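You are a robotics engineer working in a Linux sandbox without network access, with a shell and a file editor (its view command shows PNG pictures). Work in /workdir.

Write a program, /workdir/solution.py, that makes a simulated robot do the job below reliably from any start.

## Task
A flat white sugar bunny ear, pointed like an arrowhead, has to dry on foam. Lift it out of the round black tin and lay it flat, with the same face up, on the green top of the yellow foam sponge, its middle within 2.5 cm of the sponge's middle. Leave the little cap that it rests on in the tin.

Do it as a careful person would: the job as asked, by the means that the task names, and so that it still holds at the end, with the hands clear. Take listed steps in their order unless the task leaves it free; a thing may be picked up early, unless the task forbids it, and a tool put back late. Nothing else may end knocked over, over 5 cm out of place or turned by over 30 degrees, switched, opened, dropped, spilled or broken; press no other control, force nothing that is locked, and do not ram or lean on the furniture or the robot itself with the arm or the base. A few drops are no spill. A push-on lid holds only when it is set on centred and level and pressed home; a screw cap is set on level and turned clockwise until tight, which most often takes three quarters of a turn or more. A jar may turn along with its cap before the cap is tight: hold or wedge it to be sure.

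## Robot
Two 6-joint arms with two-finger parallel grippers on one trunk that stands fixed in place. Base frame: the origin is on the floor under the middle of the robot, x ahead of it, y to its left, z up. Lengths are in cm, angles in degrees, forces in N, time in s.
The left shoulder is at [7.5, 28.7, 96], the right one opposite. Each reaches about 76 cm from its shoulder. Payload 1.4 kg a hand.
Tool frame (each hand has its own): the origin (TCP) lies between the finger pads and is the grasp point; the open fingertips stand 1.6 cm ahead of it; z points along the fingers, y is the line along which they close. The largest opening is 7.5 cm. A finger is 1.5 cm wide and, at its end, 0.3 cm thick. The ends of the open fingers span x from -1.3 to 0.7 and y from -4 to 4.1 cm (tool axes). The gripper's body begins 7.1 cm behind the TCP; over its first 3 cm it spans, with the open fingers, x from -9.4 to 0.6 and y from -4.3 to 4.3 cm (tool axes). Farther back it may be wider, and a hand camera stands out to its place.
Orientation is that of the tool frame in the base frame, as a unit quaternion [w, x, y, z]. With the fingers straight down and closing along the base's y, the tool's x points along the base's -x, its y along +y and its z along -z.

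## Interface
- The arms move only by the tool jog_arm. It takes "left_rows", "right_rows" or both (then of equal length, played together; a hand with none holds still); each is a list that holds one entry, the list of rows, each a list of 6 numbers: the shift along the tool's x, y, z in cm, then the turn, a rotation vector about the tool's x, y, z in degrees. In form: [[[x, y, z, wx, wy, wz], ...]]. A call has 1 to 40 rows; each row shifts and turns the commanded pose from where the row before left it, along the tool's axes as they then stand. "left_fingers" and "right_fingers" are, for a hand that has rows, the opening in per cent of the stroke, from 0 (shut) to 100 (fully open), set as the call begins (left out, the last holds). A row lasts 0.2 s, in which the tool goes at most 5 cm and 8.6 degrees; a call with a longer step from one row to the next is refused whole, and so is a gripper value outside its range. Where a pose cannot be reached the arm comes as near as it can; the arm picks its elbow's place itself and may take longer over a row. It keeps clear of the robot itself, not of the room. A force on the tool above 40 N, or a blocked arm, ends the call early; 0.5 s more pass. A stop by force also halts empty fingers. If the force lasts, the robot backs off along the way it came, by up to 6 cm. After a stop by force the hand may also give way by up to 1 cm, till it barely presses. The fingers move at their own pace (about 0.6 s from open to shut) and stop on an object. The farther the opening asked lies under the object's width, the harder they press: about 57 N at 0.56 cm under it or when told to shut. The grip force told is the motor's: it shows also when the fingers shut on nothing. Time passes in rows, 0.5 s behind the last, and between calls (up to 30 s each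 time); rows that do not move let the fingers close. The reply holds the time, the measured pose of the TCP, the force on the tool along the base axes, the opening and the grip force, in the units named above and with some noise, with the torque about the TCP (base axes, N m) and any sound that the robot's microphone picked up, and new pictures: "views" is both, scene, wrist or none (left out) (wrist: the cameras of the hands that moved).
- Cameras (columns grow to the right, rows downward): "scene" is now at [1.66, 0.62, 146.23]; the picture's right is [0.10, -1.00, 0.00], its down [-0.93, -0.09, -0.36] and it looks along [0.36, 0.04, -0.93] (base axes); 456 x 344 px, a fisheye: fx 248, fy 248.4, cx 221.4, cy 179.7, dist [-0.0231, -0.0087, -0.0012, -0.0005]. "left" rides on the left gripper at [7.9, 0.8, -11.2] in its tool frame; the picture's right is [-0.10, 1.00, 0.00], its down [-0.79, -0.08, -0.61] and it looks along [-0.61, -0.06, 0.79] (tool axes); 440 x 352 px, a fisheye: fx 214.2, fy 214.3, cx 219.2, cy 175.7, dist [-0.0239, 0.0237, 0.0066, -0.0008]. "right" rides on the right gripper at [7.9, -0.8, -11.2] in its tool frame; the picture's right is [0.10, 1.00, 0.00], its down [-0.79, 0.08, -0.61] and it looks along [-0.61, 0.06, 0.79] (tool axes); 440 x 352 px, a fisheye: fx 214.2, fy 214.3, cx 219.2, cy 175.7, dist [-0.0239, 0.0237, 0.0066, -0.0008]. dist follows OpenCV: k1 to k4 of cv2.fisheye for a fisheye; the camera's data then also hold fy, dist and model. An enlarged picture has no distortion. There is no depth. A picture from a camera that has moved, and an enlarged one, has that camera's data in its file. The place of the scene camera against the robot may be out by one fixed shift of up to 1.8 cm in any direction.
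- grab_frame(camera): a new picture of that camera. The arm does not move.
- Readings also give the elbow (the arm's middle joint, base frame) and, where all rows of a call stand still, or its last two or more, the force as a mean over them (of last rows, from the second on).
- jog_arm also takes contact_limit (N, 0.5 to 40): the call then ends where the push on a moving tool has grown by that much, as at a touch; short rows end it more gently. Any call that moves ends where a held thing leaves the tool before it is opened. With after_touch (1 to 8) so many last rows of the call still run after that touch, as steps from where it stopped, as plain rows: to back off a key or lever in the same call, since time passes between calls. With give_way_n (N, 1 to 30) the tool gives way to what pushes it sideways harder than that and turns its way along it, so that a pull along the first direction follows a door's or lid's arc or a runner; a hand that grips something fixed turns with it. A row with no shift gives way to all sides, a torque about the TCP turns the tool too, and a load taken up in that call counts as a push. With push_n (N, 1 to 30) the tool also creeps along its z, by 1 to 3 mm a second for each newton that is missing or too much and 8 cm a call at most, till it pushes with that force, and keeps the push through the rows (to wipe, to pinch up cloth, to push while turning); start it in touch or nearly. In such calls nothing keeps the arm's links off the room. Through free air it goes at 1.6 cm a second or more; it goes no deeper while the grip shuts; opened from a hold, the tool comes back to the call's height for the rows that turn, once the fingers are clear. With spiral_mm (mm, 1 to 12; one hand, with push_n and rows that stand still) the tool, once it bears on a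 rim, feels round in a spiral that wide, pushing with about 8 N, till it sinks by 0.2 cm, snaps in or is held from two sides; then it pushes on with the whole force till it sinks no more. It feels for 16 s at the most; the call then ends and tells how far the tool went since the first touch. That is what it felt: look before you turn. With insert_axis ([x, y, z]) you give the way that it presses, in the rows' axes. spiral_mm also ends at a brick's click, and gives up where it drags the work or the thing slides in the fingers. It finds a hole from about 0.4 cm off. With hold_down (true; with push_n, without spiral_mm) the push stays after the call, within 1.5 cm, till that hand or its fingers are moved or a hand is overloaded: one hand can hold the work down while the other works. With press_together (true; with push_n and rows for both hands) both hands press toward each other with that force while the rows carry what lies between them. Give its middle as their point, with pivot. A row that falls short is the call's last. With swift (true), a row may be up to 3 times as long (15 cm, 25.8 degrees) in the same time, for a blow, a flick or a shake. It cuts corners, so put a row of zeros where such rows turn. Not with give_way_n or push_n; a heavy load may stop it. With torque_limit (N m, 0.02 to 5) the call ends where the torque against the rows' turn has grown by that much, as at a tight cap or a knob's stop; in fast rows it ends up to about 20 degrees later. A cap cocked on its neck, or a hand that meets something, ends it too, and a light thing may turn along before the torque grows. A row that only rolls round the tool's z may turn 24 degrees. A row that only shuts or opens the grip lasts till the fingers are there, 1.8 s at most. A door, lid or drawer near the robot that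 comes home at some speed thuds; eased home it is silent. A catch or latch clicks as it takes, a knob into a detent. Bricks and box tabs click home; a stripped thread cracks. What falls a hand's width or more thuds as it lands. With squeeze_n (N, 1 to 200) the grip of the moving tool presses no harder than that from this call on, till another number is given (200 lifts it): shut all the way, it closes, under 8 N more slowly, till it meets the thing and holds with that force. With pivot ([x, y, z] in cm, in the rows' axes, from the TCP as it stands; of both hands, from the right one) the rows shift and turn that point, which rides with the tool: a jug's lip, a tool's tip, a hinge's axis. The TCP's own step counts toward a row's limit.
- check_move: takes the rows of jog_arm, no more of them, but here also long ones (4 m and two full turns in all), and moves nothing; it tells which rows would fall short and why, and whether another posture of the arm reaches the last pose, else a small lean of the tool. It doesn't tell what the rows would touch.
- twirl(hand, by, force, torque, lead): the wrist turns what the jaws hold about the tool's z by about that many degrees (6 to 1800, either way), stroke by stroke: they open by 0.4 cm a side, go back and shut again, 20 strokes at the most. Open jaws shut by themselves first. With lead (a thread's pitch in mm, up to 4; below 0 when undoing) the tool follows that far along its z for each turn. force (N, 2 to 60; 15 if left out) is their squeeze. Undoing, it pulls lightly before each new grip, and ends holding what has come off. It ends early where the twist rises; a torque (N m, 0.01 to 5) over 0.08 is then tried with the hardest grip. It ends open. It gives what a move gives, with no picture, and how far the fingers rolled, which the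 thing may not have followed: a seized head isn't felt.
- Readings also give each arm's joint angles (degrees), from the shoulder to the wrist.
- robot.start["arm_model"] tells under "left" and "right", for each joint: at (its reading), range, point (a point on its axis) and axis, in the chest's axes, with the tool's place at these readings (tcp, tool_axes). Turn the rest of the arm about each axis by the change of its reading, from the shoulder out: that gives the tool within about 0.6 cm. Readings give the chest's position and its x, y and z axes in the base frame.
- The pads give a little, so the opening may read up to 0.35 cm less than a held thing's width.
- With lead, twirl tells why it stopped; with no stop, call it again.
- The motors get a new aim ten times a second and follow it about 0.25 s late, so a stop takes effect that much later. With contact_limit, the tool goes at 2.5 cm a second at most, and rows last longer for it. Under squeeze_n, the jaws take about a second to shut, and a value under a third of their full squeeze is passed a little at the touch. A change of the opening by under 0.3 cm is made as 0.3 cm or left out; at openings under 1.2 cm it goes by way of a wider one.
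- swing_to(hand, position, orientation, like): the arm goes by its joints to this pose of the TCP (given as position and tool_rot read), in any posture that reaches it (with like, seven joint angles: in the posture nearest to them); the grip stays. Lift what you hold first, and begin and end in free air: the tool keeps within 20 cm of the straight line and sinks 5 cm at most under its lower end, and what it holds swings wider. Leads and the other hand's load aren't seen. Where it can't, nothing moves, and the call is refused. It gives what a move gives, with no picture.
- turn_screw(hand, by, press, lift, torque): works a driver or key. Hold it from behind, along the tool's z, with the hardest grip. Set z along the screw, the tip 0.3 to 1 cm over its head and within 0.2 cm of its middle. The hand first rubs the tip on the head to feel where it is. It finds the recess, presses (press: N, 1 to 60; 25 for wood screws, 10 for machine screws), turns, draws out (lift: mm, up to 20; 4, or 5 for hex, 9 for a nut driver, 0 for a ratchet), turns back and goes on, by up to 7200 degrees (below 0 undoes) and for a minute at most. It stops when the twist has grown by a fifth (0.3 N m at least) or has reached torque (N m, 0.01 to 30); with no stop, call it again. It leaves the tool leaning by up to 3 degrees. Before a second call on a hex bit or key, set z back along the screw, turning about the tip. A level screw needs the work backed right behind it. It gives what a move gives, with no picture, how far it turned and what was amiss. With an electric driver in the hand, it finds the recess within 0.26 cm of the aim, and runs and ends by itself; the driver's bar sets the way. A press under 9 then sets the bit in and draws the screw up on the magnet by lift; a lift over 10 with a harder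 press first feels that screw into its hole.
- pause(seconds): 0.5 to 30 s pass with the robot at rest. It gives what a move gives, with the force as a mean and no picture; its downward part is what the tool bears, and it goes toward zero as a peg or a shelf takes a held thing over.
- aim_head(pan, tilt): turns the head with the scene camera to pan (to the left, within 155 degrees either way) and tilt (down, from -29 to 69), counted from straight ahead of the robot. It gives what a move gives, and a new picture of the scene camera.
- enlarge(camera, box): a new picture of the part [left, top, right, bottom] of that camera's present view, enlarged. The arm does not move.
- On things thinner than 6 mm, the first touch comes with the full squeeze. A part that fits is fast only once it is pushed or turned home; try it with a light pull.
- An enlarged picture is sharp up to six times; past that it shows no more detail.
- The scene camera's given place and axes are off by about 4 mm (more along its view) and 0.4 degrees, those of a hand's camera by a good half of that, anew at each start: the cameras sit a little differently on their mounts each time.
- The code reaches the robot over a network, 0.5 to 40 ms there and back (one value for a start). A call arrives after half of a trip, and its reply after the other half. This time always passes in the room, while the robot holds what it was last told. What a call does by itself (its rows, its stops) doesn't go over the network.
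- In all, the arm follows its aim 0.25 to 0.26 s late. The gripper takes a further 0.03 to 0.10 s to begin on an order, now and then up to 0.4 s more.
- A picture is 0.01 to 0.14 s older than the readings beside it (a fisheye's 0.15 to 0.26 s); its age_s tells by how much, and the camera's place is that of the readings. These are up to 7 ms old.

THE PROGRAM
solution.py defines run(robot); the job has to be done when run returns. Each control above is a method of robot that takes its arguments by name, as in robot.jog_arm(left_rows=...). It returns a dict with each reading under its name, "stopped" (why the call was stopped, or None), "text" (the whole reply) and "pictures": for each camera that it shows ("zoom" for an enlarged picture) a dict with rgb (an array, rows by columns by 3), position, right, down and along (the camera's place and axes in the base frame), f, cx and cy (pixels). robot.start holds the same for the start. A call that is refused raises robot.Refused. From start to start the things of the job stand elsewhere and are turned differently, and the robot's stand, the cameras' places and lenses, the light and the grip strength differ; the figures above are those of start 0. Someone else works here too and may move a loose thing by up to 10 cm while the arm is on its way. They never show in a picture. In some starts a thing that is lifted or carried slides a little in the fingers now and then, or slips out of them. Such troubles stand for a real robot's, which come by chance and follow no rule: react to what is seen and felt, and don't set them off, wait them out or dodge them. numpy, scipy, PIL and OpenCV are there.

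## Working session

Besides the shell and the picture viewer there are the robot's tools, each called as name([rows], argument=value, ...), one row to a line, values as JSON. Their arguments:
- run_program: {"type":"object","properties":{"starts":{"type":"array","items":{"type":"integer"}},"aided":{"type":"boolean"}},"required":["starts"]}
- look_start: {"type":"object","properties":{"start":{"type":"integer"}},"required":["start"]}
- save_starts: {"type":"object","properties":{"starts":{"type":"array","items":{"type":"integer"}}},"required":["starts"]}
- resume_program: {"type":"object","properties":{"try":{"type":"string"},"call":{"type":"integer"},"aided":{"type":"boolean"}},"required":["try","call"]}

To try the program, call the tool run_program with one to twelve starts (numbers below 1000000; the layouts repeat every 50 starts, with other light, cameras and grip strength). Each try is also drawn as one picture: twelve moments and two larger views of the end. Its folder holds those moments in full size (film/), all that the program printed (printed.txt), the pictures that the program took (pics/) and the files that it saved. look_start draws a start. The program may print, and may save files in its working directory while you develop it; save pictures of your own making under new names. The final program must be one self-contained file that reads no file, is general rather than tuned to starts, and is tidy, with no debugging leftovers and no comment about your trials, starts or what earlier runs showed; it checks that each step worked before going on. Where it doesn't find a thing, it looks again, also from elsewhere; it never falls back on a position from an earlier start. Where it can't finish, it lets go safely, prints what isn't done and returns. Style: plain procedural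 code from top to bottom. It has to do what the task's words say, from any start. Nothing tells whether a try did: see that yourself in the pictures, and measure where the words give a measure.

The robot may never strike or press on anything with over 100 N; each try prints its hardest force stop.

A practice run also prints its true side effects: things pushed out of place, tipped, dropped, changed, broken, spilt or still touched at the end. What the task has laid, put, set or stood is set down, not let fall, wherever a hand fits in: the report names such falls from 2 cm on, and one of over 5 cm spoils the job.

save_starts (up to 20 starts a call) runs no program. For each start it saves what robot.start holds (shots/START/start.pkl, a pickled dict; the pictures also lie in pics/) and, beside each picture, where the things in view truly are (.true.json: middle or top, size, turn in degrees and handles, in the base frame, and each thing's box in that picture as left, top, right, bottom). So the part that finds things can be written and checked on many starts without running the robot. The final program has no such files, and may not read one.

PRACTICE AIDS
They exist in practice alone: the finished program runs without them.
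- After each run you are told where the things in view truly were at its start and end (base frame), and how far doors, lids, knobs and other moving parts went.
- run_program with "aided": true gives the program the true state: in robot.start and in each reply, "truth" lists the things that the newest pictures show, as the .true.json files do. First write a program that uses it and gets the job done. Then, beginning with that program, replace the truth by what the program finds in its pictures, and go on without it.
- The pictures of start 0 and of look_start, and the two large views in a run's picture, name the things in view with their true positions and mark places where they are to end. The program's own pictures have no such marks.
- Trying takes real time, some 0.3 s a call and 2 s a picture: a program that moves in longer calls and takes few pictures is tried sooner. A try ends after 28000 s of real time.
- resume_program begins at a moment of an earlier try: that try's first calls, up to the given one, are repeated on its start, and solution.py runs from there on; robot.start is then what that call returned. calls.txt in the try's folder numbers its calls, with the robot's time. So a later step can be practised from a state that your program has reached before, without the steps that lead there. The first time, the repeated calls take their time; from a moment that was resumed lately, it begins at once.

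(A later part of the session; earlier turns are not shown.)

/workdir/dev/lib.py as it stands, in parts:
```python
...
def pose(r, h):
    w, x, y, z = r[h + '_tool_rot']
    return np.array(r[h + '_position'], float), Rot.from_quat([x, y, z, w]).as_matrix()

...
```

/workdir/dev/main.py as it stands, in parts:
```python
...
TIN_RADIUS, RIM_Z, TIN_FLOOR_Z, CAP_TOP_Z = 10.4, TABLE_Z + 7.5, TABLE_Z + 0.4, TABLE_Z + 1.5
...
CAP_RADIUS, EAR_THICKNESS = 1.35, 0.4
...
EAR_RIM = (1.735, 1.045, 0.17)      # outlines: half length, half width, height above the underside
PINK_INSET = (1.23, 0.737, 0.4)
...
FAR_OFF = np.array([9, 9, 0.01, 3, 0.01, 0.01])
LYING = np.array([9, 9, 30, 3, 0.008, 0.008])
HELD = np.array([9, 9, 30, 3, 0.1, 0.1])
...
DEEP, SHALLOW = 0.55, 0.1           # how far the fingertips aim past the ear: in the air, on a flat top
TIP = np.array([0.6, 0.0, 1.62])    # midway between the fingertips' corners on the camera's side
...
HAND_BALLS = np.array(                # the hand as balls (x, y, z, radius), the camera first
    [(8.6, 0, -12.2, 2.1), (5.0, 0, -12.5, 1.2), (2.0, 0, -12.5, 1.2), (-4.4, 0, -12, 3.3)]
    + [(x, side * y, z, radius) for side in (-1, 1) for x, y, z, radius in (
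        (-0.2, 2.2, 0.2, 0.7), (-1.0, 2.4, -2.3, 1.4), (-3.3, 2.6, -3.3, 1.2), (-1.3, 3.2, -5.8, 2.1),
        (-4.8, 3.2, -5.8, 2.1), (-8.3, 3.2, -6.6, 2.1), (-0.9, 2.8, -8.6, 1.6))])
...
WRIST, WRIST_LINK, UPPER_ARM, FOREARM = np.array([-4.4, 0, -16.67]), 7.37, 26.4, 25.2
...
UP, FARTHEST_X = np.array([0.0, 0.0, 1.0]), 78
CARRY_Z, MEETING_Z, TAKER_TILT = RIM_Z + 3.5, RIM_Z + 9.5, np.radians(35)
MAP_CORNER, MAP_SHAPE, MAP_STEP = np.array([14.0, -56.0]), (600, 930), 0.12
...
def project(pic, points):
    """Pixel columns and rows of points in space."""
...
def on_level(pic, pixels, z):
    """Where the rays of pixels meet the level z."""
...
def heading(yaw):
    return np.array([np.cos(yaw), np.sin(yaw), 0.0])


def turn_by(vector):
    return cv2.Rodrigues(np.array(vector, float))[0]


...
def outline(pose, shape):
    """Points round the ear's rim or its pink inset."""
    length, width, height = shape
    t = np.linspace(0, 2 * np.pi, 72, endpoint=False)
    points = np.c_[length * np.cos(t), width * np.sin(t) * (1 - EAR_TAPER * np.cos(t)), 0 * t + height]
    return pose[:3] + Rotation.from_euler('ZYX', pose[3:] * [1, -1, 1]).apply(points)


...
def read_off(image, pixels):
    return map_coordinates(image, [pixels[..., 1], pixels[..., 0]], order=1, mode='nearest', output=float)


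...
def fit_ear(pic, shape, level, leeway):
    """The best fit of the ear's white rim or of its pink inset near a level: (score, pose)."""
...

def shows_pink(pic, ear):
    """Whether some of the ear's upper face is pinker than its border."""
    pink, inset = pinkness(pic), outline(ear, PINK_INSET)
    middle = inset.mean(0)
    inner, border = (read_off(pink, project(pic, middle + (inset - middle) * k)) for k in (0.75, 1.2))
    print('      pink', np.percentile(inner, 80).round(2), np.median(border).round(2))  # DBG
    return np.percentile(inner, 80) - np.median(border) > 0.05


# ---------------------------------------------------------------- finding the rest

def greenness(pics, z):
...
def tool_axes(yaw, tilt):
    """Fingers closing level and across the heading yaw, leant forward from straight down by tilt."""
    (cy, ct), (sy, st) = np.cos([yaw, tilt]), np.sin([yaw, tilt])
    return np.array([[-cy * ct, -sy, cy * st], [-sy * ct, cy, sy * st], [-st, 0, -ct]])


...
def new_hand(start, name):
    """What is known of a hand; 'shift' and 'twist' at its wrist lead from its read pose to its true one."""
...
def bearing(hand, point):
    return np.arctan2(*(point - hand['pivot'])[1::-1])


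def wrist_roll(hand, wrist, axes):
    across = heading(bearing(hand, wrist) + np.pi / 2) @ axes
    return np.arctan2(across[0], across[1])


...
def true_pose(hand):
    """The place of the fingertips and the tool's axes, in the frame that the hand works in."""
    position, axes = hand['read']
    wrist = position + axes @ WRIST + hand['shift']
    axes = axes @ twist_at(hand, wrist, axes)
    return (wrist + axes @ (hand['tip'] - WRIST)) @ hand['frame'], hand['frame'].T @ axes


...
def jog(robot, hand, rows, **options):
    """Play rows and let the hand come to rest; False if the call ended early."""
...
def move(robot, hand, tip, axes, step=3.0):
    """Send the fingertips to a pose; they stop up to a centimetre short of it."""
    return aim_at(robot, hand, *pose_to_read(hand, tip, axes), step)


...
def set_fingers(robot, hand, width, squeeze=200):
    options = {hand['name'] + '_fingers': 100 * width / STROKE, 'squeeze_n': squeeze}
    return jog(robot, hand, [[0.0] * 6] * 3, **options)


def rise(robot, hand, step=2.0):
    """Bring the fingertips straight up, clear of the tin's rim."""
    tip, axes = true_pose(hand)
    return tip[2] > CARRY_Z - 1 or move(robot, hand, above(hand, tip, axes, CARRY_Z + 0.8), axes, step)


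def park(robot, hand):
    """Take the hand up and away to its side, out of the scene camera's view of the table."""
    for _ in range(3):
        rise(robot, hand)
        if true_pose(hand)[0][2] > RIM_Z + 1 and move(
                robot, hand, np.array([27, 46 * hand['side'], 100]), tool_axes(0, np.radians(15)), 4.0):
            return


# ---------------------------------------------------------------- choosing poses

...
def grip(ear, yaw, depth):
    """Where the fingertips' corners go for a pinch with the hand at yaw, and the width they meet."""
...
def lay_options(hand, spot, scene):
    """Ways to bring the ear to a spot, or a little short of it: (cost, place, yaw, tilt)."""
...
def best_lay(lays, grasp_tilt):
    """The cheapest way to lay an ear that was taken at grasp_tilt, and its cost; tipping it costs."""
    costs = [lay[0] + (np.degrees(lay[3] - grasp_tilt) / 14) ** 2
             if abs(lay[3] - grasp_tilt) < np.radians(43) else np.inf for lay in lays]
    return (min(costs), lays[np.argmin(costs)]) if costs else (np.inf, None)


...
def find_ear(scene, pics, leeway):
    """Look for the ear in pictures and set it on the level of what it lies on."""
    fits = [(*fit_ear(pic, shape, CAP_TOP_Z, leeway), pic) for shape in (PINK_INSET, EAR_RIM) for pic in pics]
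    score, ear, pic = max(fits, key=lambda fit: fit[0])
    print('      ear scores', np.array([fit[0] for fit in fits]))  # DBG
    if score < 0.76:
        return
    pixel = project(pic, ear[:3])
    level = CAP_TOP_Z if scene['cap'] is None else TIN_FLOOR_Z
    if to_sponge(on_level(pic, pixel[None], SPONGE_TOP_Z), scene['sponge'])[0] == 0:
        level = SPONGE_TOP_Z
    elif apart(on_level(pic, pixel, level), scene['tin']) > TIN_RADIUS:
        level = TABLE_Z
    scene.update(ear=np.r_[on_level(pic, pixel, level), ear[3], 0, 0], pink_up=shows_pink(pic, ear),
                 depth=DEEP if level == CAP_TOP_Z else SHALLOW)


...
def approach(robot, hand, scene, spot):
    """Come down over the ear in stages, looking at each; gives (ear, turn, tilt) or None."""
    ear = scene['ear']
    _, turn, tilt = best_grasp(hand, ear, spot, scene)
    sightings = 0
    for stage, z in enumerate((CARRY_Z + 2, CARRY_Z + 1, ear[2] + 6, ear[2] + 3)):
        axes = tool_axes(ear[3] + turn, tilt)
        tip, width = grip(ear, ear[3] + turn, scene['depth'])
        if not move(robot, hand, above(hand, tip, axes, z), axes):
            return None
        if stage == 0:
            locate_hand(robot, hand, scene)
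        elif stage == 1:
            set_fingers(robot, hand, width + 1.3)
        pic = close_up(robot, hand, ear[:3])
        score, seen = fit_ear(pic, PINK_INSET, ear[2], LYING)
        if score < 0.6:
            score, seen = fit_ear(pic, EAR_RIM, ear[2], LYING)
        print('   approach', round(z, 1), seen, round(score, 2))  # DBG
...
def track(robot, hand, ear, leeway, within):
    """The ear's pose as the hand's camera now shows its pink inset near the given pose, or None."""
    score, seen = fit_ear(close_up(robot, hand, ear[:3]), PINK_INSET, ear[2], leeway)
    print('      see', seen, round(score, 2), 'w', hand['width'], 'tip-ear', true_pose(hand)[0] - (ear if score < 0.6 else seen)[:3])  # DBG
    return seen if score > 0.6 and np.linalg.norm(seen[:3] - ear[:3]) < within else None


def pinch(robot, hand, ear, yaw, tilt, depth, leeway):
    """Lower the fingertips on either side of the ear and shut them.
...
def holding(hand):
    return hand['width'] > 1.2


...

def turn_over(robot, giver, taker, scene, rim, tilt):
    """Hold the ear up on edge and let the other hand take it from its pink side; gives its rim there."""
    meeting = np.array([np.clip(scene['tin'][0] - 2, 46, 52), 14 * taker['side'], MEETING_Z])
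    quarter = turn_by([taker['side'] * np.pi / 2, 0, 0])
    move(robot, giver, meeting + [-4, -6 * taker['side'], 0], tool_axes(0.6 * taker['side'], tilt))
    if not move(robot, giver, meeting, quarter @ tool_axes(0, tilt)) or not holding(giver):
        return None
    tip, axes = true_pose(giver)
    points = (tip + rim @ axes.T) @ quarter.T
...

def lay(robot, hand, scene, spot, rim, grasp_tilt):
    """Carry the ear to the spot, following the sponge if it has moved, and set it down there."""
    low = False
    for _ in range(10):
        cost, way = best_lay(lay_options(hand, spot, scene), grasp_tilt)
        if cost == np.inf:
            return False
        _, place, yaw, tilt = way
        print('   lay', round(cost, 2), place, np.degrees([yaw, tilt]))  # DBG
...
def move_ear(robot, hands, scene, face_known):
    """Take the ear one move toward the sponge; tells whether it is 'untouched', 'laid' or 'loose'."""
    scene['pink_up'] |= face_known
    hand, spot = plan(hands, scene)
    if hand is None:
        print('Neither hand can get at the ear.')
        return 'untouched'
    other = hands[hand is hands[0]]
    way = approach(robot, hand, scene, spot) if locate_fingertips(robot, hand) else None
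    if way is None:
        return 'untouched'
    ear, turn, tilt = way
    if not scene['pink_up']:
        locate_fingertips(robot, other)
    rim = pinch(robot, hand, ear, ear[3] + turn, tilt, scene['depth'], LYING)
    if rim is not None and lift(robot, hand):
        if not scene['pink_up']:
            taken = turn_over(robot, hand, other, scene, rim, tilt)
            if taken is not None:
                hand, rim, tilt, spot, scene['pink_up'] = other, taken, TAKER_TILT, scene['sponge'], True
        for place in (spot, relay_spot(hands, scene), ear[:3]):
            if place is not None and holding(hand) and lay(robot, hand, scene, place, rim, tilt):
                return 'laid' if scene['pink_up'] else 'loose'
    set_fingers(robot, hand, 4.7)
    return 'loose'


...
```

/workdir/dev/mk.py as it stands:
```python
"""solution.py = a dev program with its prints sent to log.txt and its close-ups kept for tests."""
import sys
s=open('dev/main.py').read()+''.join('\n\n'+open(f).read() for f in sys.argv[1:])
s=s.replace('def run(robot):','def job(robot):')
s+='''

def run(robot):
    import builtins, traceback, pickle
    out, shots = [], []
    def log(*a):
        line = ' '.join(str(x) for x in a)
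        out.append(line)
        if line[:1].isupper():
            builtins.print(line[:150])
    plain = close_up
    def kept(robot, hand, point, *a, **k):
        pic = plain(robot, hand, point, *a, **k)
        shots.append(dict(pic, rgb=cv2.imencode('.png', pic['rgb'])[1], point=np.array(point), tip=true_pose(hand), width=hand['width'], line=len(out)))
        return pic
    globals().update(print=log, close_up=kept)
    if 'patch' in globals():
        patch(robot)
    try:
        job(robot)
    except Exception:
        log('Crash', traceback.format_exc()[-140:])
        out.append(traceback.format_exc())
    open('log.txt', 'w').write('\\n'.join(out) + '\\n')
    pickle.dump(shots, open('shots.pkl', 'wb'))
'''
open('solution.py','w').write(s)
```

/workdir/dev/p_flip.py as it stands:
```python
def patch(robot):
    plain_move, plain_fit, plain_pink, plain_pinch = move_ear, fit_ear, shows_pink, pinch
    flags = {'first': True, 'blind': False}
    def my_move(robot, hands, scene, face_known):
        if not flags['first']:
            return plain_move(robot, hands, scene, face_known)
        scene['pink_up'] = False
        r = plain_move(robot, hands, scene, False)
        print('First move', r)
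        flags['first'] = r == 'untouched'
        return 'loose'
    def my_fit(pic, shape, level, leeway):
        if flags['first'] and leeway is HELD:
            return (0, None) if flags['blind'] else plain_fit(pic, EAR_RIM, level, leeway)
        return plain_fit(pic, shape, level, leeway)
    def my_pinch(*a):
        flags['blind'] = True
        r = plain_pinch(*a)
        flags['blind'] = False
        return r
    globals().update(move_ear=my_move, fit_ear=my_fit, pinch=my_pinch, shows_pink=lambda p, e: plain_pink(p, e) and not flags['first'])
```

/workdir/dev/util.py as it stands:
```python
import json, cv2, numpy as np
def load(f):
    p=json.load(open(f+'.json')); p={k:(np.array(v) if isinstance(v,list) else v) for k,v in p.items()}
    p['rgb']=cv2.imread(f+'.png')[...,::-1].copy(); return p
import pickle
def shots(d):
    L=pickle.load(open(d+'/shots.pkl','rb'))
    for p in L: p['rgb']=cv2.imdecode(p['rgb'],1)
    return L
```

View /workdir/dev/a.png

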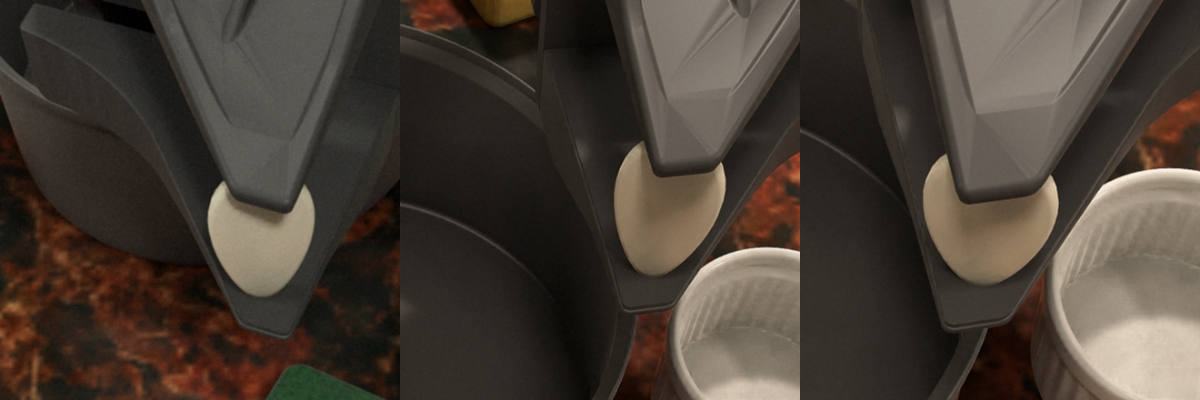

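View /workdir/runs/020_start10/film.png

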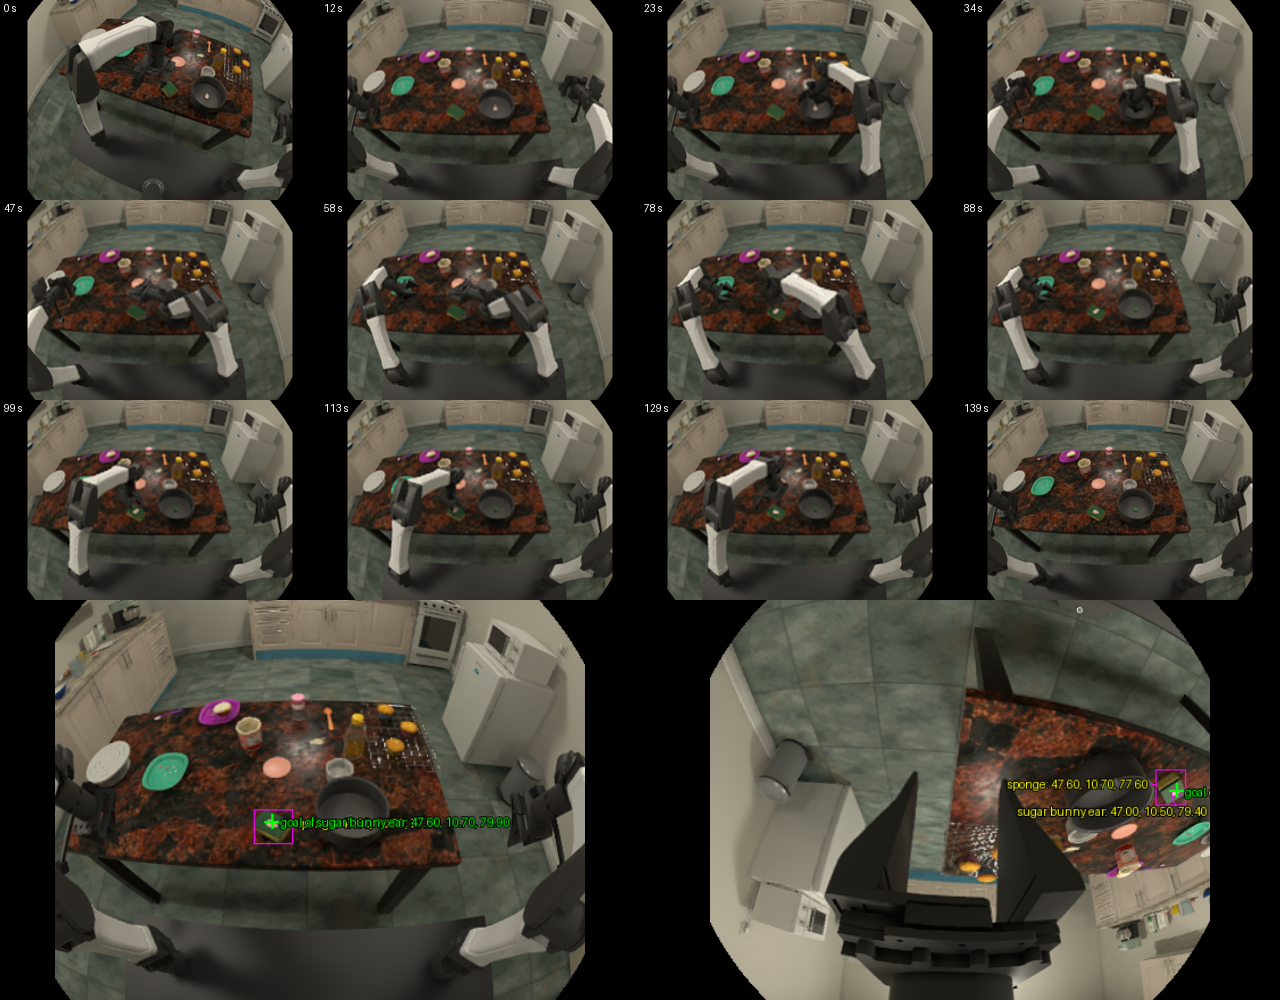

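```bash
cd /workdir && cat > dev/t_meet.py <<'E'
import sys, pickle; sys.path.insert(0,'dev')
from main import *
from scipy.optimize import differential_evolution, minimize
from scipy.spatial.transform import Slerp
start=pickle.load(open('shots/0/start.pkl','rb'))
L,R=[new_hand(start,n) for n in ('left','right')]
def post(hand,tip,axes):
    wrist = tip + axes @ (WRIST-TIP) - hand['pivot']
    out = heading(np.arctan2(wrist[1], wrist[0]))
    lean = np.arctan2(axes[:, 2] @ out, -axes[2, 2])
    ahead = wrist @ out - hand['shoulder_out'] - WRIST_LINK * np.sin(lean)
    above = wrist[2] + WRIST_LINK * np.cos(lean)
    span = np.hypot(ahead, above)
    forearm = np.arctan2(above, ahead) - np.arccos(min(1, (span ** 2 + FOREARM ** 2 - UPPER_ARM ** 2) / (2 * span * FOREARM)))
    side=np.degrees(np.arcsin(axes[0,2]*-out[1]+axes[1,2]*out[0]))
    balls = tip + (HAND_BALLS[:, :3] - TIP) @ axes.T
    low=min((balls[:,2]-HAND_BALLS[:,3]).min(), above+hand['pivot'][2]-5, wrist[2]+hand['pivot'][2]-5)
    return np.array([span, np.degrees(forearm-lean), side, np.degrees(wrist_roll(hand,wrist+hand['pivot'],axes)), low])
def margin(p):
    return min((51.6-p[0])*5,(p[0]-15)*5, 12-p[1], p[1]+164, 85-abs(p[2]), 118-abs(p[3]), (p[4]-83.5)*10)
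def poses(x,sg,tt):
    M=x[3:6]; F=Rotation.from_euler('ZYZ',[x[0],90-x[1],x[2]],degrees=True).as_matrix()
    G=F@turn_by([0,0,sg*np.pi/2])@np.diag([1,-1,-1])
    T=G@tool_axes(0,np.radians(tt))
    return [(L,M,F@tool_axes(0,np.radians(t))) for t in (10,30)]+[(R,M+G[:,2]*h,T) for h in (0,8)]
def cost(x,sg,tt): return -min(margin(post(*p)) for p in poses(x,sg,tt))+0.15*(x[5]-90)
if __name__=='__main__':
  for tt in (15,25):
    for sg in (1,-1):
      for seed in (0,1):
        r=differential_evolution(cost,[(30,150),(-80,80),(-180,180),(32,52),(-25,25),(88,112)],args=(sg,tt),seed=seed,maxiter=60,popsize=10,polish=False)
        print(tt,sg,round(-r.fun,1),r.x.round(0),*[post(*p).round(0) for p in poses(r.x,sg,tt)],flush=True)
E
time python dev/t_meet.py
```

```text
15 1 17.3 [ 77.  -8. -99.  48. -18.  98.] [  48. -135.  -59.  -99.   88.] [  42. -145.  -37.  -95.   88.] [ 37. -41.  66.  96.  91.] [41. -7. 66. 66. 92.]
15 1 17.4 [ 78.  -8. -98.  49. -17.  97.] [  48. -135.  -59.  -99.   88.] [  42. -145.  -36.  -95.   87.] [ 38. -40.  66.  95.  90.] [42. -7. 66. 66. 91.]
15 -1 15.3 [101.   9.  -4.  44.  25.  97.] [ 39.  -5. -69. -60.  89.] [ 38. -13. -50. -77.  93.] [  47. -135.   44.   99.   87.] [  43. -148.   51.  102.   85.]
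15 -1 14.2 [ 99.  12. -22.  51.  17. 109.] [ 46. -12. -68. -81. 101.] [ 46. -10. -47. -89. 105.] [  48. -133.   50.   94.   97.] [  46. -147.   57.  101.   95.]
25 1 23.0 [ 75.  -4. -93.  45. -20.  94.] [  47. -128.  -59.  -94.   87.] [  41. -140.  -36.  -92.   87.] [ 34. -40.  61.  94.  88.] [ 37. -13.  60.  68.  89.]
25 1 23.0 [ 75.  -4. -94.  45. -20.  94.] [  47. -129.  -59.  -94.   87.] [  41. -140.  -36.  -92.   87.] [ 34. -40.  61.  93.  88.] [ 37. -12.  60.  67.  89.]
25 -1 15.6 [101.  12.  -8.  50.  24.  99.] [ 44.  -7. -68. -70.  91.] [ 43. -11. -49. -83.  95.] [  48. -134.   36.   98.   87.] [  45. -146.   43.  101.   85.]
25 -1 16.2 [107.   5.  10.  32.  25.  95.] [ 28.  -5. -68. -50.  85.] [ 28. -11. -52. -72.  89.] [  37. -139.   31.  101.   88.] [  33. -147.   40.  101.   87.]
real	0m6.924s
user	0m6.985s
sys	0m0.058s
```

```bash
cd /workdir && cat > dev/t_meet2.py <<'E'
import sys; sys.path.insert(0,'dev')
from t_meet import *
def path(hand,*P):
    worst=(99,None)
    for (a,A),(b,B) in zip(P,P[1:]):
        s=Slerp([0,1],Rotation.from_matrix([A,B]))
        ca,cb=np.array(a)-A@TIP,np.array(b)-B@TIP
        for u in np.linspace(0,1,21):
            ax=s(u).as_matrix(); p=post(hand,ca+(cb-ca)*u+ax@TIP,ax); m=margin(p)
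            if m<worst[0]: worst=(round(m),round(u,2),p.round(0))
    return worst
rad=np.radians
for M in ([45,-20,94],[46,-20,96]):
  M=np.array(M,float)
  for az,tt in ((75,25),(72,25),(72,20)):
    x=np.r_[az,0,-90,M]; P=poses(x,1,tt)
    F=Rotation.from_euler('ZYZ',[x[0],90-x[1],x[2]],degrees=True).as_matrix()
    print(M,az,tt,[round(margin(post(*p))) for p in P]); 
    if az==75 and M[2]==94: print(F.round(2), P[2][2].round(2))
    parkR=(np.array([27,-46,100.]),tool_axes(0,rad(15))); parkL=(np.array([27,46,100.]),tool_axes(0,rad(15)))
    print('  taker in',path(R,parkR,P[3][1:]), 'via',path(R,(np.array([44,-42,103.]),tool_axes(0,rad(68))),P[3][1:]), path(R,parkR,(np.array([44,-42,103.]),tool_axes(0,rad(68)))))
    for sp,yaw,t in (([48,18,87],48,41),([52,2,87],36,25),([38,2,87],45,20)): print('  taker out',path(R,P[2][1:],(np.array(sp,float),tool_axes(rad(yaw),rad(t)))))
    for g in (0,1):
        G=P[g][1:]; back=(M+9*F[:,2],G[1]); t=(10,30)[g]
        print('  giver out',path(L,G,back),path(L,back,parkL),'via',path(L,back,(np.array([44,42,103.]),tool_axes(0,rad(68)))))
        for p,yaw in (([48,18,87],-100),([48,18,87],80),([45,0,87],0),([45,0,87],-120)):
            a=(np.array(p,float),tool_axes(rad(yaw),rad(t))); w=(np.array([46,5,95.]),tool_axes(rad(-30),rad(50)))
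            print('    giver in',path(L,(a[0]+[0,0,5],a[1]),G),'via',path(L,(a[0]+[0,0,5],a[1]),w),path(L,w,G))
    break
E
python dev/t_meet2.py | sed 's/np.float64//g; s/array//g'
```

```text
[ 45. -20.  94.] 75 25 [25, 28, 20, 22]
[[ 0.97 -0.    0.26]
 [-0.26  0.    0.97]
 [-0.   -1.    0.  ]] [[ 0.11  0.97  0.23]
 [ 0.41 -0.26  0.88]
 [ 0.91 -0.   -0.42]]
  taker in (-2, (0.5), ([43., 14., 27., 13., 96.])) via (22, (1.0), ([ 37., -10.,  63.,  65.,  87.])) (15, (0.0), ([ 38.,  -3.,   9., -36., 101.]))
  taker out (5, (1.0), ([ 51., -37.,  -1.,   1.,  88.]))
  taker out (6, (1.0), ([ 50., -18.,   1.,  -1.,  88.]))
  taker out (20, (0.0), ([ 34., -40.,  65.,  94.,  87.]))
  giver out (16, (1.0), ([  44., -125.,  -69.,  -90.,   89.])) (13, (0.9), ([ 38.,  -1., -14.,  28., 100.])) via (16, (0.0), ([  44., -125.,  -69.,  -90.,   89.]))
    giver in (-21, (0.5), ([ 56.,  24., -52.,  41.,  92.])) via (10, (0.0), ([ 47.,   2., -10.,  82.,  93.])) (25, (1.0), ([  46., -119.,  -60.,  -90.,   89.]))
    giver in (8, (0.0), ([ 47.,   4.,  10., -94.,  93.])) via (8, (0.0), ([ 47.,   4.,  10., -94.,  93.])) (25, (1.0), ([  46., -119.,  -60.,  -90.,   89.]))
    giver in (-5, (0.0), ([ 52.,  17.,   6., -36.,  93.])) via (-5, (0.0), ([ 52.,  17.,   6., -36.,  93.])) (25, (1.0), ([  46., -119.,  -60.,  -90.,   89.]))
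    giver in (-40, (0.45), ([ 60.,  23., -51.,  48.,  92.])) via (-12, (0.0), ([ 52.,  24., -10.,  80.,  93.])) (25, (1.0), ([  46., -119.,  -60.,  -90.,   89.]))
  giver out (27, (1.0), ([  38., -137.,  -47.,  -90.,   89.])) (14, (0.9), ([ 37.,  -2., -15.,  27., 100.])) via (27, (0.0), ([  38., -137.,  -47.,  -90.,   89.]))
    giver in (5, (0.2), ([ 49.,   7., -44.,  69.,  92.])) via (10, (0.0), ([ 47.,   2., -30.,  90.,  93.])) (28, (1.0), ([  41., -132.,  -37.,  -90.,   89.]))
    giver in (-1, (0.0), ([  48.,   13.,   29., -104.,   93.])) via (-1, (0.0), ([  48.,   13.,   29., -104.,   93.])) (28, (1.0), ([  41., -132.,  -37.,  -90.,   89.]))
    giver in (28, (1.0), ([  41., -132.,  -37.,  -90.,   89.])) via (30, (0.0), ([ 46., -24.,  19., -37.,  93.])) (28, (1.0), ([  41., -132.,  -37.,  -90.,   89.]))
    giver in (-12, (0.05), ([ 52.,  24., -34.,  84.,  93.])) via (-7, (0.0), ([ 51.,  19., -30.,  88.,  93.])) (28, (1.0), ([  41., -132.,  -37.,  -90.,   89.]))
[ 46. -20.  96.] 75 25 [22, 28, 20, 18]
  taker in (-5, (0.55), ([44., 17., 30., 17., 97.])) via (18, (0.9), ([40., -6., 55., 60., 91.])) (15, (0.0), ([ 38.,  -3.,   9., -36., 101.]))
  taker out (5, (1.0), ([ 51., -37.,  -1.,   1.,  88.]))
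  taker out (6, (1.0), ([ 50., -18.,   1.,  -1.,  88.]))
  taker out (20, (0.0), ([ 35., -36.,  65.,  95.,  89.]))
  giver out (16, (1.0), ([  45., -120.,  -69.,  -90.,   91.])) (12, (0.8), ([ 38.,  -0., -21.,  21.,  99.])) via (16, (0.0), ([  45., -120.,  -69.,  -90.,   91.]))
    giver in (-25, (0.5), ([ 57.,  26., -52.,  41.,  93.])) via (10, (0.0), ([ 47.,   2., -10.,  82.,  93.])) (22, (1.0), ([  47., -114.,  -60.,  -90.,   91.]))
    giver in (8, (0.0), ([ 47.,   4.,  10., -94.,  93.])) via (8, (0.0), ([ 47.,   4.,  10., -94.,  93.])) (22, (1.0), ([  47., -114.,  -60.,  -90.,   91.]))
    giver in (-5, (0.0), ([ 52.,  17.,   6., -36.,  93.])) via (-5, (0.0), ([ 52.,  17.,   6., -36.,  93.])) (22, (1.0), ([  47., -114.,  -60.,  -90.,   91.]))
    giver in (-43, (0.45), ([ 60.,  24., -50.,  48.,  93.])) via (-12, (0.0), ([ 52.,  24., -10.,  80.,  93.])) (22, (1.0), ([  47., -114.,  -60.,  -90.,   91.]))
  giver out (28, (0.0), ([  41., -128.,  -37.,  -90.,   91.])) (14, (0.9), ([ 38.,  -2., -15.,  27., 100.])) via (28, (0.0), ([  39., -133.,  -47.,  -90.,   91.]))
    giver in (3, (0.2), ([ 49.,   9., -44.,  69.,  93.])) via (10, (0.0), ([ 47.,   2., -30.,  90.,  93.])) (28, (1.0), ([  41., -128.,  -37.,  -90.,   91.]))
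    giver in (-1, (0.0), ([  48.,   13.,   29., -104.,   93.])) via (-1, (0.0), ([  48.,   13.,   29., -104.,   93.])) (28, (1.0), ([  41., -128.,  -37.,  -90.,   91.]))
    giver in (28, (1.0), ([  41., -128.,  -37.,  -90.,   91.])) via (30, (0.0), ([ 46., -24.,  19., -37.,  93.])) (28, (1.0), ([  41., -128.,  -37.,  -90.,   91.]))
    giver in (-13, (0.25), ([ 54.,  19., -50.,  64.,  93.])) via (-7, (0.0), ([ 51.,  19., -30.,  88.,  93.])) (28, (1.0), ([  41., -128.,  -37.,  -90.,   91.]))
```

```bash
cd /workdir && python - <<'E'
s=open('dev/main.py').read()
def between(a,b): return s[s.index(a):s.index(b)]
s=s.replace("CARRY_Z, MEETING_Z, TAKER_TILT = RIM_Z + 3.5, RIM_Z + 9.5, np.radians(35)","CARRY_Z, TAKER_TILT = RIM_Z + 3.5, np.radians(25)")
s=s.replace(between('def park','# ---------------------------------------------------------------- choosing poses'),'''def ease(robot, hand, toward):
    """Go to a high pose on a bearing from the shoulder where all joints are far from their ends."""
    tip = np.array([*(hand['pivot'] + 46 * heading(toward))[:2], RIM_Z + 14])
    return move(robot, hand, tip, tool_axes(toward, np.radians(55)), 3.5)


def travel(robot, hand, tip, axes, step):
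    """Move above the things: straight, or else by way of an easy pose."""
    if move(robot, hand, tip, axes, step):
        return True
    ease(robot, hand, bearing(hand, true_pose(hand)[0]))
    return move(robot, hand, tip, axes, step)


def park(robot, hand):
    """Take the hand up and away to its side, out of the scene camera's view of the table."""
    for _ in range(3):
        rise(robot, hand)
        if true_pose(hand)[0][2] > RIM_Z + 1 and travel(
                robot, hand, np.array([27, 46 * hand['side'], 100]), tool_axes(0, np.radians(15)), 4.0):
            return


''')
s=s.replace(between('def turn_over','def lay(robot'),'''def turn_over(robot, giver, taker, rim, tilt):
    """Hold the ear up on edge and let the other hand take it from its pink side; gives its rim there."""
    side = taker['side']
    swing, quarter = turn_by(np.radians(15) * side * UP), turn_by([side * np.pi / 2, 0, 0])
    ease(robot, taker, np.radians(20) * side)
    ease(robot, giver, np.radians(30) * side)
    taken = None
    if move(robot, giver, np.array([45, 20 * side, RIM_Z + 11]), swing @ quarter @ tool_axes(0, tilt)) and holding(giver):
        taker['frame'] = swing @ quarter.T
        tip, axes = true_pose(giver)
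        points = (tip + rim @ axes.T) @ taker['frame']
        middle = points.mean(0)
        ear = np.r_[middle - EAR_THICKNESS / 2 * UP, np.arctan2(*(points[0] - middle)[1::-1]), 0, 0]
        taken = take_over(robot, taker, ear, side * np.pi / 2)
        taker['frame'] = np.eye(3)
    empty, full = (taker, giver) if taken is None else (giver, taker)
    set_fingers(robot, empty, 5.0)
    tip, axes = true_pose(empty)
    move(robot, empty, tip + 7 * side * (swing[:, 1] if empty is taker else -swing[:, 1]), axes, 1.5)
    ease(robot, empty, np.radians(20) * empty['side'])
    park(robot, empty)
    ease(robot, full, np.radians(30) * empty['side'])
    return taken


''')
s=s.replace("def turn_over(",'''def take_over(robot, hand, ear, yaw):
    """Come up to the ear that the other hand holds and pinch it between that hand's fingers."""
    for height in (8, 5, 3):
        tip, width = grip(ear, yaw, DEEP)
        if not move(robot, hand, tip + height * UP, tool_axes(yaw, TAKER_TILT)):
            return None
        if height == 8:
            set_fingers(robot, hand, width + 1.3)
        ear = track(robot, hand, ear, HELD, 3.0)
        if ear is None:
            print('The pink face does not show on the other side.')
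            return None
    return pinch(robot, hand, ear, yaw, TAKER_TILT, DEEP, HELD)


def turn_over(''',1)
s=s.replace("turn_over(robot, hand, other, scene, rim, tilt)","turn_over(robot, hand, other, rim, tilt)")
s=s.replace("""        if not move(robot, hand, above(hand, tip, axes, z), axes):
            return None
        if stage == 0:""","""        if not (travel if stage < 2 else move)(robot, hand, above(hand, tip, axes, z), axes, 3.0):
            return None
        if stage == 0:""")
open('dev/main.py','w').write(s)
s=open('dev/p_flip.py').read()
s=s.replace("flags = {'first': True, 'blind': False}","flags = {'first': False, 'blind': False, 'n': 0}")
s=s.replace("""        if not flags['first']:
            return""","""        flags['n'] += 1
        if flags['n'] == 1:
            plain_move(robot, hands, scene, face_known)
            flags['first'] = True
            return 'loose'
        if not flags['first']:
            return""")
open('dev/p_flip.py','w').write(s)
E
python dev/mk.py dev/p_flip.py
```

```text
(no output)
```

run_program(starts=[2,10], aided=true)

```text
start 2: the program ran to its end; ended at 198 s after 141 calls; force stops 0; side effects: none; picture: runs/021_start2/film.png
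truly, at the start (base frame, cm): sugar bunny ear middle [38.6, -7.0, 77.7], turned 0.0 degrees; sponge middle [40.8, 19.5, 77.6]; cake tin middle [38.6, -7.0, 79.7], turned -90.0 degrees; lid middle [38.6, -7.0, 76.9], turned -90.0 degrees; tub lid middle [59.1, 16.5, 76.4], turned -90.0 degrees; ramekin middle [55.1, -4.5, 78.3], turned -90.0 degrees; golden syrup bottle flip lid middle [65.6, -10.0, 93.1], turned to -0.0 degrees (shut 0.0, open 150.0)
truly, at the end (base frame, cm): sugar bunny ear middle [40.1, 19.7, 79.4], turned 75.0 degrees; sponge middle [40.1, 20.0, 77.6]
truly, parts that move: golden syrup bottle flip lid turns from 0 (shut) to 150 (open) degrees: -0 at the start, -0 to -0 on the way, -0 at the end
The pink face does not show on the other side.
The right hand stopped early: out of reach
First move loose
Done: the ear lies on the sponge, 0.2 cm from its middle.

start 10: the program ran to its end; ended at 204 s after 147 calls; force stops 0; side effects: ear tipped; picture: runs/021_start10/film.png
truly, at the start (base frame, cm): sugar bunny ear middle [51.0, -12.1, 77.7], turned 0.0 degrees; sponge middle [47.8, 10.8, 77.6]; cake tin middle [51.0, -12.1, 79.7], turned -90.0 degrees
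truly, at the end (base frame, cm): sugar bunny ear middle [47.1, 10.7, 79.4], turned 156.0 degrees; sponge middle [47.0, 11.0, 77.6]
truly, parts that move: golden syrup bottle flip lid turns from 0 (shut) to 150 (open) degrees: -0 at the start, -0 to -0 on the way, -0 at the end
First move laid
Done: the ear lies on the sponge, 0.3 cm from its middle.
```

```bash
cd /workdir && for s in 2 10; do awk '/lifted/{n++} n>=2' runs/021_start$s/log.txt | grep -vE "located|pink|tin score|cap area|scores|sponge \[|down" | cut -c1-300|head -60; echo; done
```

```text
   lifted 3.41
   risen 3.41 [38.89 20.29 86.52]
      see [49.94 96.5   9.59  2.23  0.4   0.59] 0.62 w 3.51 tip-ear [-1.41 -0.61  5.12]
The right hand stopped early: out of reach
       ['t: 113.5', 'right hand out of reach, approached as far as the arm can: row 4 (row 4: joint 4 at its end (1 is at the shoulder); short by 1.8 cm and 1.0 degrees)', "right joints allow a turn about the tool's z of: [70.0, -10.0]"] [-28.4, 43.6, 0.0, 84.1, 87.7, 28.3, 49.1] tip [ 42.02 -30.4  
   lay 0.25 [39.39 20.16 79.2 ] [-16.41  14.  ]
   lay 0.25 [39.39 20.16 79.2 ] [-16.41  14.  ]
First move loose
   plan [38.95 20.32 79.2   2.27] [0.49 8.29]
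   approach 89.0 [39.58 20.14 79.15  7.57  0.    0.  ] 1.0
   grasp left 0.49 [270.   12.5]
   approach 88.0 [39.43 20.3  79.16  7.57  0.    0.  ] 1.0
   approach 85.2 [39.27 20.26 79.47  7.57  0.    0.  ] 1.0
   approach 82.2 [39.36 20.1  79.21  7.58  0.   -0.01] 1.0
      see [39.33 20.17 79.25  7.58  0.   -0.01] 1.0 w 4.71 tip-ear [0.   0.05 1.07]
      see [39.35 20.17 79.25  7.58  0.   -0.01] 1.0 w 4.71 tip-ear [-0.21  0.12  0.86]
      see [39.36 20.15 79.29  7.58  0.   -0.01] 1.0 w 4.71 tip-ear [-0.22  0.12  0.61]
      see [39.34 20.14 79.24  7.58  0.   -0.01] 1.0 w 4.71 tip-ear [-0.24  0.13 -0.03]
      see [39.32 20.19 79.21  7.63  0.02 -0.05] 0.89 w 3.41 tip-ear [-0.22  0.05 -0.07]
   lifted 3.41
   risen 3.41 [38.91 20.25 86.33]
   lay 0.25 [38.95 20.32 79.2 ] [-16.35  14.  ]
   lay 0.25 [38.95 20.32 79.2 ] [-16.35  14.  ]
Done: the ear lies on the sponge, 0.2 cm from its middle.

   lifted 3.39
   risen 3.39 [46.33 11.5  86.11]
      see [49.12 94.1   6.82  7.76 -0.05  0.02] 0.85 w 3.5 tip-ear [-0.34  1.03  7.55]
      see [49.1  94.09  6.77  7.77 -0.04  0.01] 0.85 w 3.5 tip-ear [-0.11 -0.47  4.58]
      see [49.11 94.04  6.74  7.77 -0.06  0.  ] 0.83 w 3.5 tip-ear [-0.05 -0.36  2.63]
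      see None 0 w 3.5 tip-ear [-0.11 -0.06  0.86]
      see None 0 w 3.5 tip-ear [ 0.04  0.05 -0.09]
      see None 0 w 3.5 tip-ear [-0.04  0.03 -0.65]
      see None 0 w 2.06 tip-ear [-0.14  0.12 -0.67]
   lay 1.06 [46.72 11.7  79.2 ] [45.68 29.  ]
   lay 1.05 [46.72 11.7  79.2 ] [45.68 29.  ]
First move laid
   plan [46.53 11.65 79.2   1.06] [0.87 4.12]
   approach 89.0 [46.89 12.03 79.42  3.83 -0.02 -0.  ] 1.0
   grasp left 0.87 [180.   12.5]
   approach 88.0 [47.04 11.97 79.26  3.83 -0.03 -0.  ] 1.0
   approach 85.2 [47.05 12.02 79.08  3.84 -0.04  0.  ] 1.0
   approach 82.2 [47.05 12.   79.13  3.83 -0.05  0.  ] 1.0
      see None 0 w 3.5 tip-ear [0.13 0.19 1.3 ]
      see None 0 w 3.5 tip-ear [ 0.17 -0.07  0.32]
      see None 0 w 3.5 tip-ear [ 0.02  0.04 -0.14]
      see None 0 w 2.1 tip-ear [-0.07  0.05 -0.35]
   lifted 2.1
   risen 2.1 [46.68 12.28 86.14]
   lay 0.43 [46.53 11.65 79.2 ] [-24.37  14.  ]
   lay 0.44 [46.53 11.65 79.2 ] [-24.37  14.  ]
Done: the ear lies on the sponge, 0.3 cm from its middle.
```

```bash
cd /workdir && awk '/First move/{n++} n>=1' runs/021_start10/log.txt | grep -E "pink|scores|scene|approach" | cut -c1-200; python - <<'E'
import sys,pickle; sys.path.insert(0,'dev')
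from main import *
from util import shots
ims=[]
S=shots('runs/021_start2')
for p in S:
    if abs(p['point'][1])>60: ims.append(p['rgb']); print(p['point'],p['tip'][0])
S=shots('runs/021_start10')
k=[i for i,p in enumerate(S) if abs(p['point'][1])>60]
ims+=[S[i]['rgb'] for i in (k[0],k[2],k[3],k[-1],k[-1]+1,k[-1]+3,k[-1]+4)]
ims=[cv2.resize(i[...,::-1],(320,320)) for i in ims]
cv2.imwrite('dev/a.png',np.vstack([np.hstack(ims[:4]),np.hstack(ims[4:8])]))
E
```

```text
      ear scores [0.53 0.54 0.   0.57 0.9  0.92]
      pink 0.05 0.04
   scene tin [ 49.88 -11.24  83.5 ] sponge [46.53 11.65 79.2   1.06] ear [47.03 12.02 79.2   3.85  0.    0.  ] False
   approach 89.0 [46.89 12.03 79.42  3.83 -0.02 -0.  ] 1.0
      pink 0.03 0.03
   approach 88.0 [47.04 11.97 79.26  3.83 -0.03 -0.  ] 1.0
      pink 0.03 0.03
   approach 85.2 [47.05 12.02 79.08  3.84 -0.04  0.  ] 1.0
      pink 0.03 0.03
   approach 82.2 [47.05 12.   79.13  3.83 -0.05  0.  ] 1.0
      pink 0.09 0.04
      ear scores [0.51 0.54 0.   0.54 0.9  0.86]
      pink 0.06 0.04
   scene tin [ 49.88 -11.24  83.5 ] sponge [46.23 11.81 79.2   1.08] ear [46.53 11.65 79.2   2.7   0.    0.  ] False
[48.85 94.83  7.05] [48.53 95.89 14.71]
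```

View /workdir/dev/a.png

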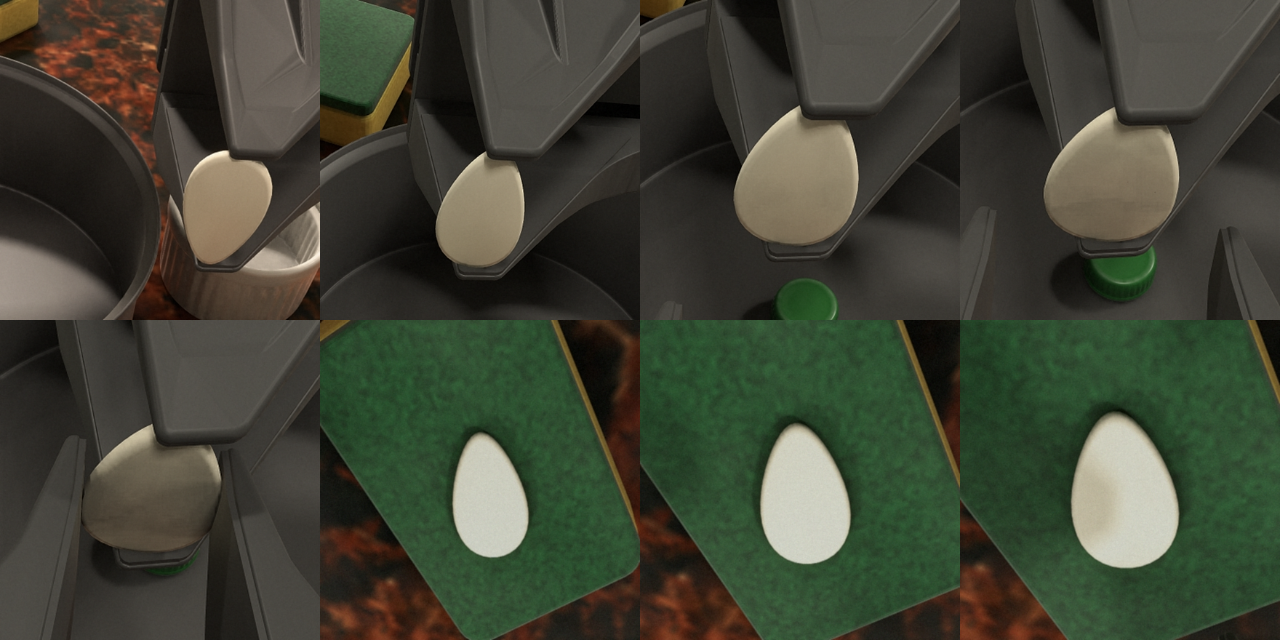

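```bash
cd /workdir && cat > dev/t_pink.py <<'E'
import sys, pickle, time, glob; sys.path.insert(0,'dev')
from main import *
from util import load, shots
import main
main.print=lambda *a: None
def contrast(pic,ear):
    rgb=cv2.GaussianBlur(pic['rgb'].astype(np.float32),(0,0),0.7)
    im=(rgb[...,0]+rgb[...,2]-2*rgb[...,1])/(rgb[...,0]+5)
    inset=outline(ear,PINK_INSET); m=inset.mean(0)
    inner,border=(read_off(im,project(pic,m+(inset-m)*k)) for k in (0.7,1.2))
    return '%.2f(%.2f)'%(np.percentile(inner,75)-np.median(border),np.percentile(inner,75))
for d in sorted(sum([glob.glob('runs/'+g) for g in sys.argv[1:]],[])):
    fs=[f[:-4] for f in sorted(glob.glob(d+'/pics/*zoom.png'))]
    fs=[f for f in fs if load(f)['position'][2]>130]
    o=[]
    for k in range(0,min(len(fs),12),3):
        pic=load(fs[k+1]); s,e=max([fit_ear(pic,sh,CAP_TOP_Z,FAR_OFF) for sh in (PINK_INSET,EAR_RIM)],key=lambda f:f[0])
        if s>0.76: o.append(contrast(pic,e))
    o.append('|')
    try:
      for p in shots(d):
        h=p['tip'][0][2]-p['point'][2]
        if abs(p['point'][1])<60 and h>2.2 and p['point'][2]<81:
            s,e=fit_ear(p,PINK_INSET,p['point'][2],LYING)
            t='P'
            if s<0.6: s,e=fit_ear(p,EAR_RIM,p['point'][2],LYING); t='R'
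            if s>0.45: o.append(t+contrast(p,e))
    except FileNotFoundError: pass
    print(d[5:],' '.join(o),flush=True)
E
python dev/t_pink.py '011_start3' '014_start1' '015_start[15]' '017_start2[02]' '017_start1[38]' '019_start[13]' '021_start10'
```

```text
011_start3 0.27(0.23) -0.01(-0.08) -0.00(-0.08) -0.00(-0.08) |
014_start1 0.08(0.03) 0.07(0.03) |
015_start1 0.08(0.03) 0.05(-0.02) |
015_start5 0.08(0.04) 0.06(0.01) |
017_start13 0.12(0.08) 0.10(0.04) | P0.07(0.07) P0.18(0.13) P0.14(0.11) P0.08(0.07)
017_start18 0.10(0.07) 0.05(0.01) | P0.31(0.21) P0.29(0.20) P0.23(0.15) P0.31(0.22)
017_start20 0.27(0.20) -0.03(-0.09) | P0.35(0.27) P0.34(0.26) P0.35(0.27) P0.34(0.27)
017_start22 0.09(0.04) 0.06(-0.01) | P0.23(0.12) P0.23(0.12) P0.25(0.14) P0.27(0.15)
019_start1 0.08(0.03) 0.05(-0.02) | P0.19(0.12) P0.10(0.07) P0.03(0.02) R0.03(0.00)
019_start3 0.27(0.23) 0.26(0.21) 0.26(0.21) 0.26(0.21) | P0.33(0.24) P0.36(0.25) P0.36(0.25) P0.33(0.24)
021_start10 0.26(0.20) 0.24(0.18) 0.03(-0.06) 0.02(-0.06) | P0.33(0.24) P0.27(0.19) P0.34(0.25) P0.35(0.26) P0.29(0.21) P0.29(0.21) P0.30(0.22) P0.36(0.27) R0.00(-0.07) R0.01(-0.07) R0.01(-0.07) R0.00(-0.07)
```

```bash
cd /workdir && python - <<'E'
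s=open('dev/main.py').read()
def between(a,b): return s[s.index(a):s.index(b)]
s=s.replace(between('def shows_pink','# ---------------------------------------------------------------- finding the rest'),'''def shows_pink(pic, ear):
    """Whether the ear's upper face is pinker than its border, and not merely browner as in a shadow."""
    red, green, blue = np.moveaxis(cv2.GaussianBlur(pic['rgb'].astype(np.float32), (0, 0), 0.7), -1, 0)
    magenta, inset = (red + blue - 2 * green) / (red + 5), outline(ear, PINK_INSET)
    middle = inset.mean(0)
    inner, border = (read_off(magenta, project(pic, middle + (inset - middle) * k)) for k in (0.7, 1.2))
    print('      pink', (np.percentile(inner, 75) - np.median(border)).round(2))  # DBG
    return np.percentile(inner, 75) - np.median(border) > 0.045


''')
s=s.replace("""    scene.update(ear=np.r_[on_level(pic, pixel, level), ear[3], 0, 0], pink_up=shows_pink(pic, ear),
                 depth=DEEP if level == CAP_TOP_Z else SHALLOW)""","""    scene.update(ear=np.r_[on_level(pic, pixel, level), ear[3], 0, 0], depth=DEEP if level == CAP_TOP_Z else SHALLOW)""")
s=s.replace("scene['pink_up'] |= face_known","scene['pink_up'] = face_known")
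s=s.replace("""    move(robot, empty, tip + 7 * side * (swing[:, 1] if empty is taker else -swing[:, 1]), axes, 1.5)
""","""    move(robot, empty, tip - axes[:, 2] * max(0, 7 - np.linalg.norm(tip - true_pose(full)[0])), axes, 1.5)
""")
open('dev/main.py','w').write(s)
E
cat > dev/p_drop.py <<'E'
def patch(robot):
    plain_lay, flags = lay, {'first': True}
    rng = np.random.default_rng(SEED + int(robot.start['pictures']['scene']['rgb'].sum() % 9973))
    def my_lay(robot, hand, scene, spot, rim, tilt):
        if not flags['first']:
            return plain_lay(robot, hand, scene, spot, rim, tilt)
        flags['first'] = False
        _, (_, place, yaw, t) = best_lay(lay_options(hand, spot, scene), tilt)
        tip, axes = true_pose(hand)
        goal, turn = np.r_[place[:2], CARRY_Z], Rotation.from_matrix(axes.T @ tool_axes(yaw, t)).as_rotvec()
        u = rng.uniform(0.0, 0.9)
        move(robot, hand, tip + (goal - tip) * u, axes @ turn_by(turn * u))
        now = hand['aim'][1]
        step = now.T @ (goal - tip) / np.linalg.norm(goal - tip) * 2
        spin = rng.uniform(-4, 4, 3)
        robot.jog_arm(**{hand['name'] + '_rows': [[[*step, *spin]] * 2], hand['name'] + '_fingers': 60})
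        hand['aim'] = hand['aim'][0] + now @ step * 2, now @ turn_by(np.radians(spin) * 2)
        jog(robot, hand, [])
        hand['width'] = 0
        print('Dropped at', round(u, 2), true_pose(hand)[0])
        return False
    globals().update(lay=my_lay)
SEED = 0
E
python dev/mk.py dev/p_drop.py
```

```text
(no output)
```

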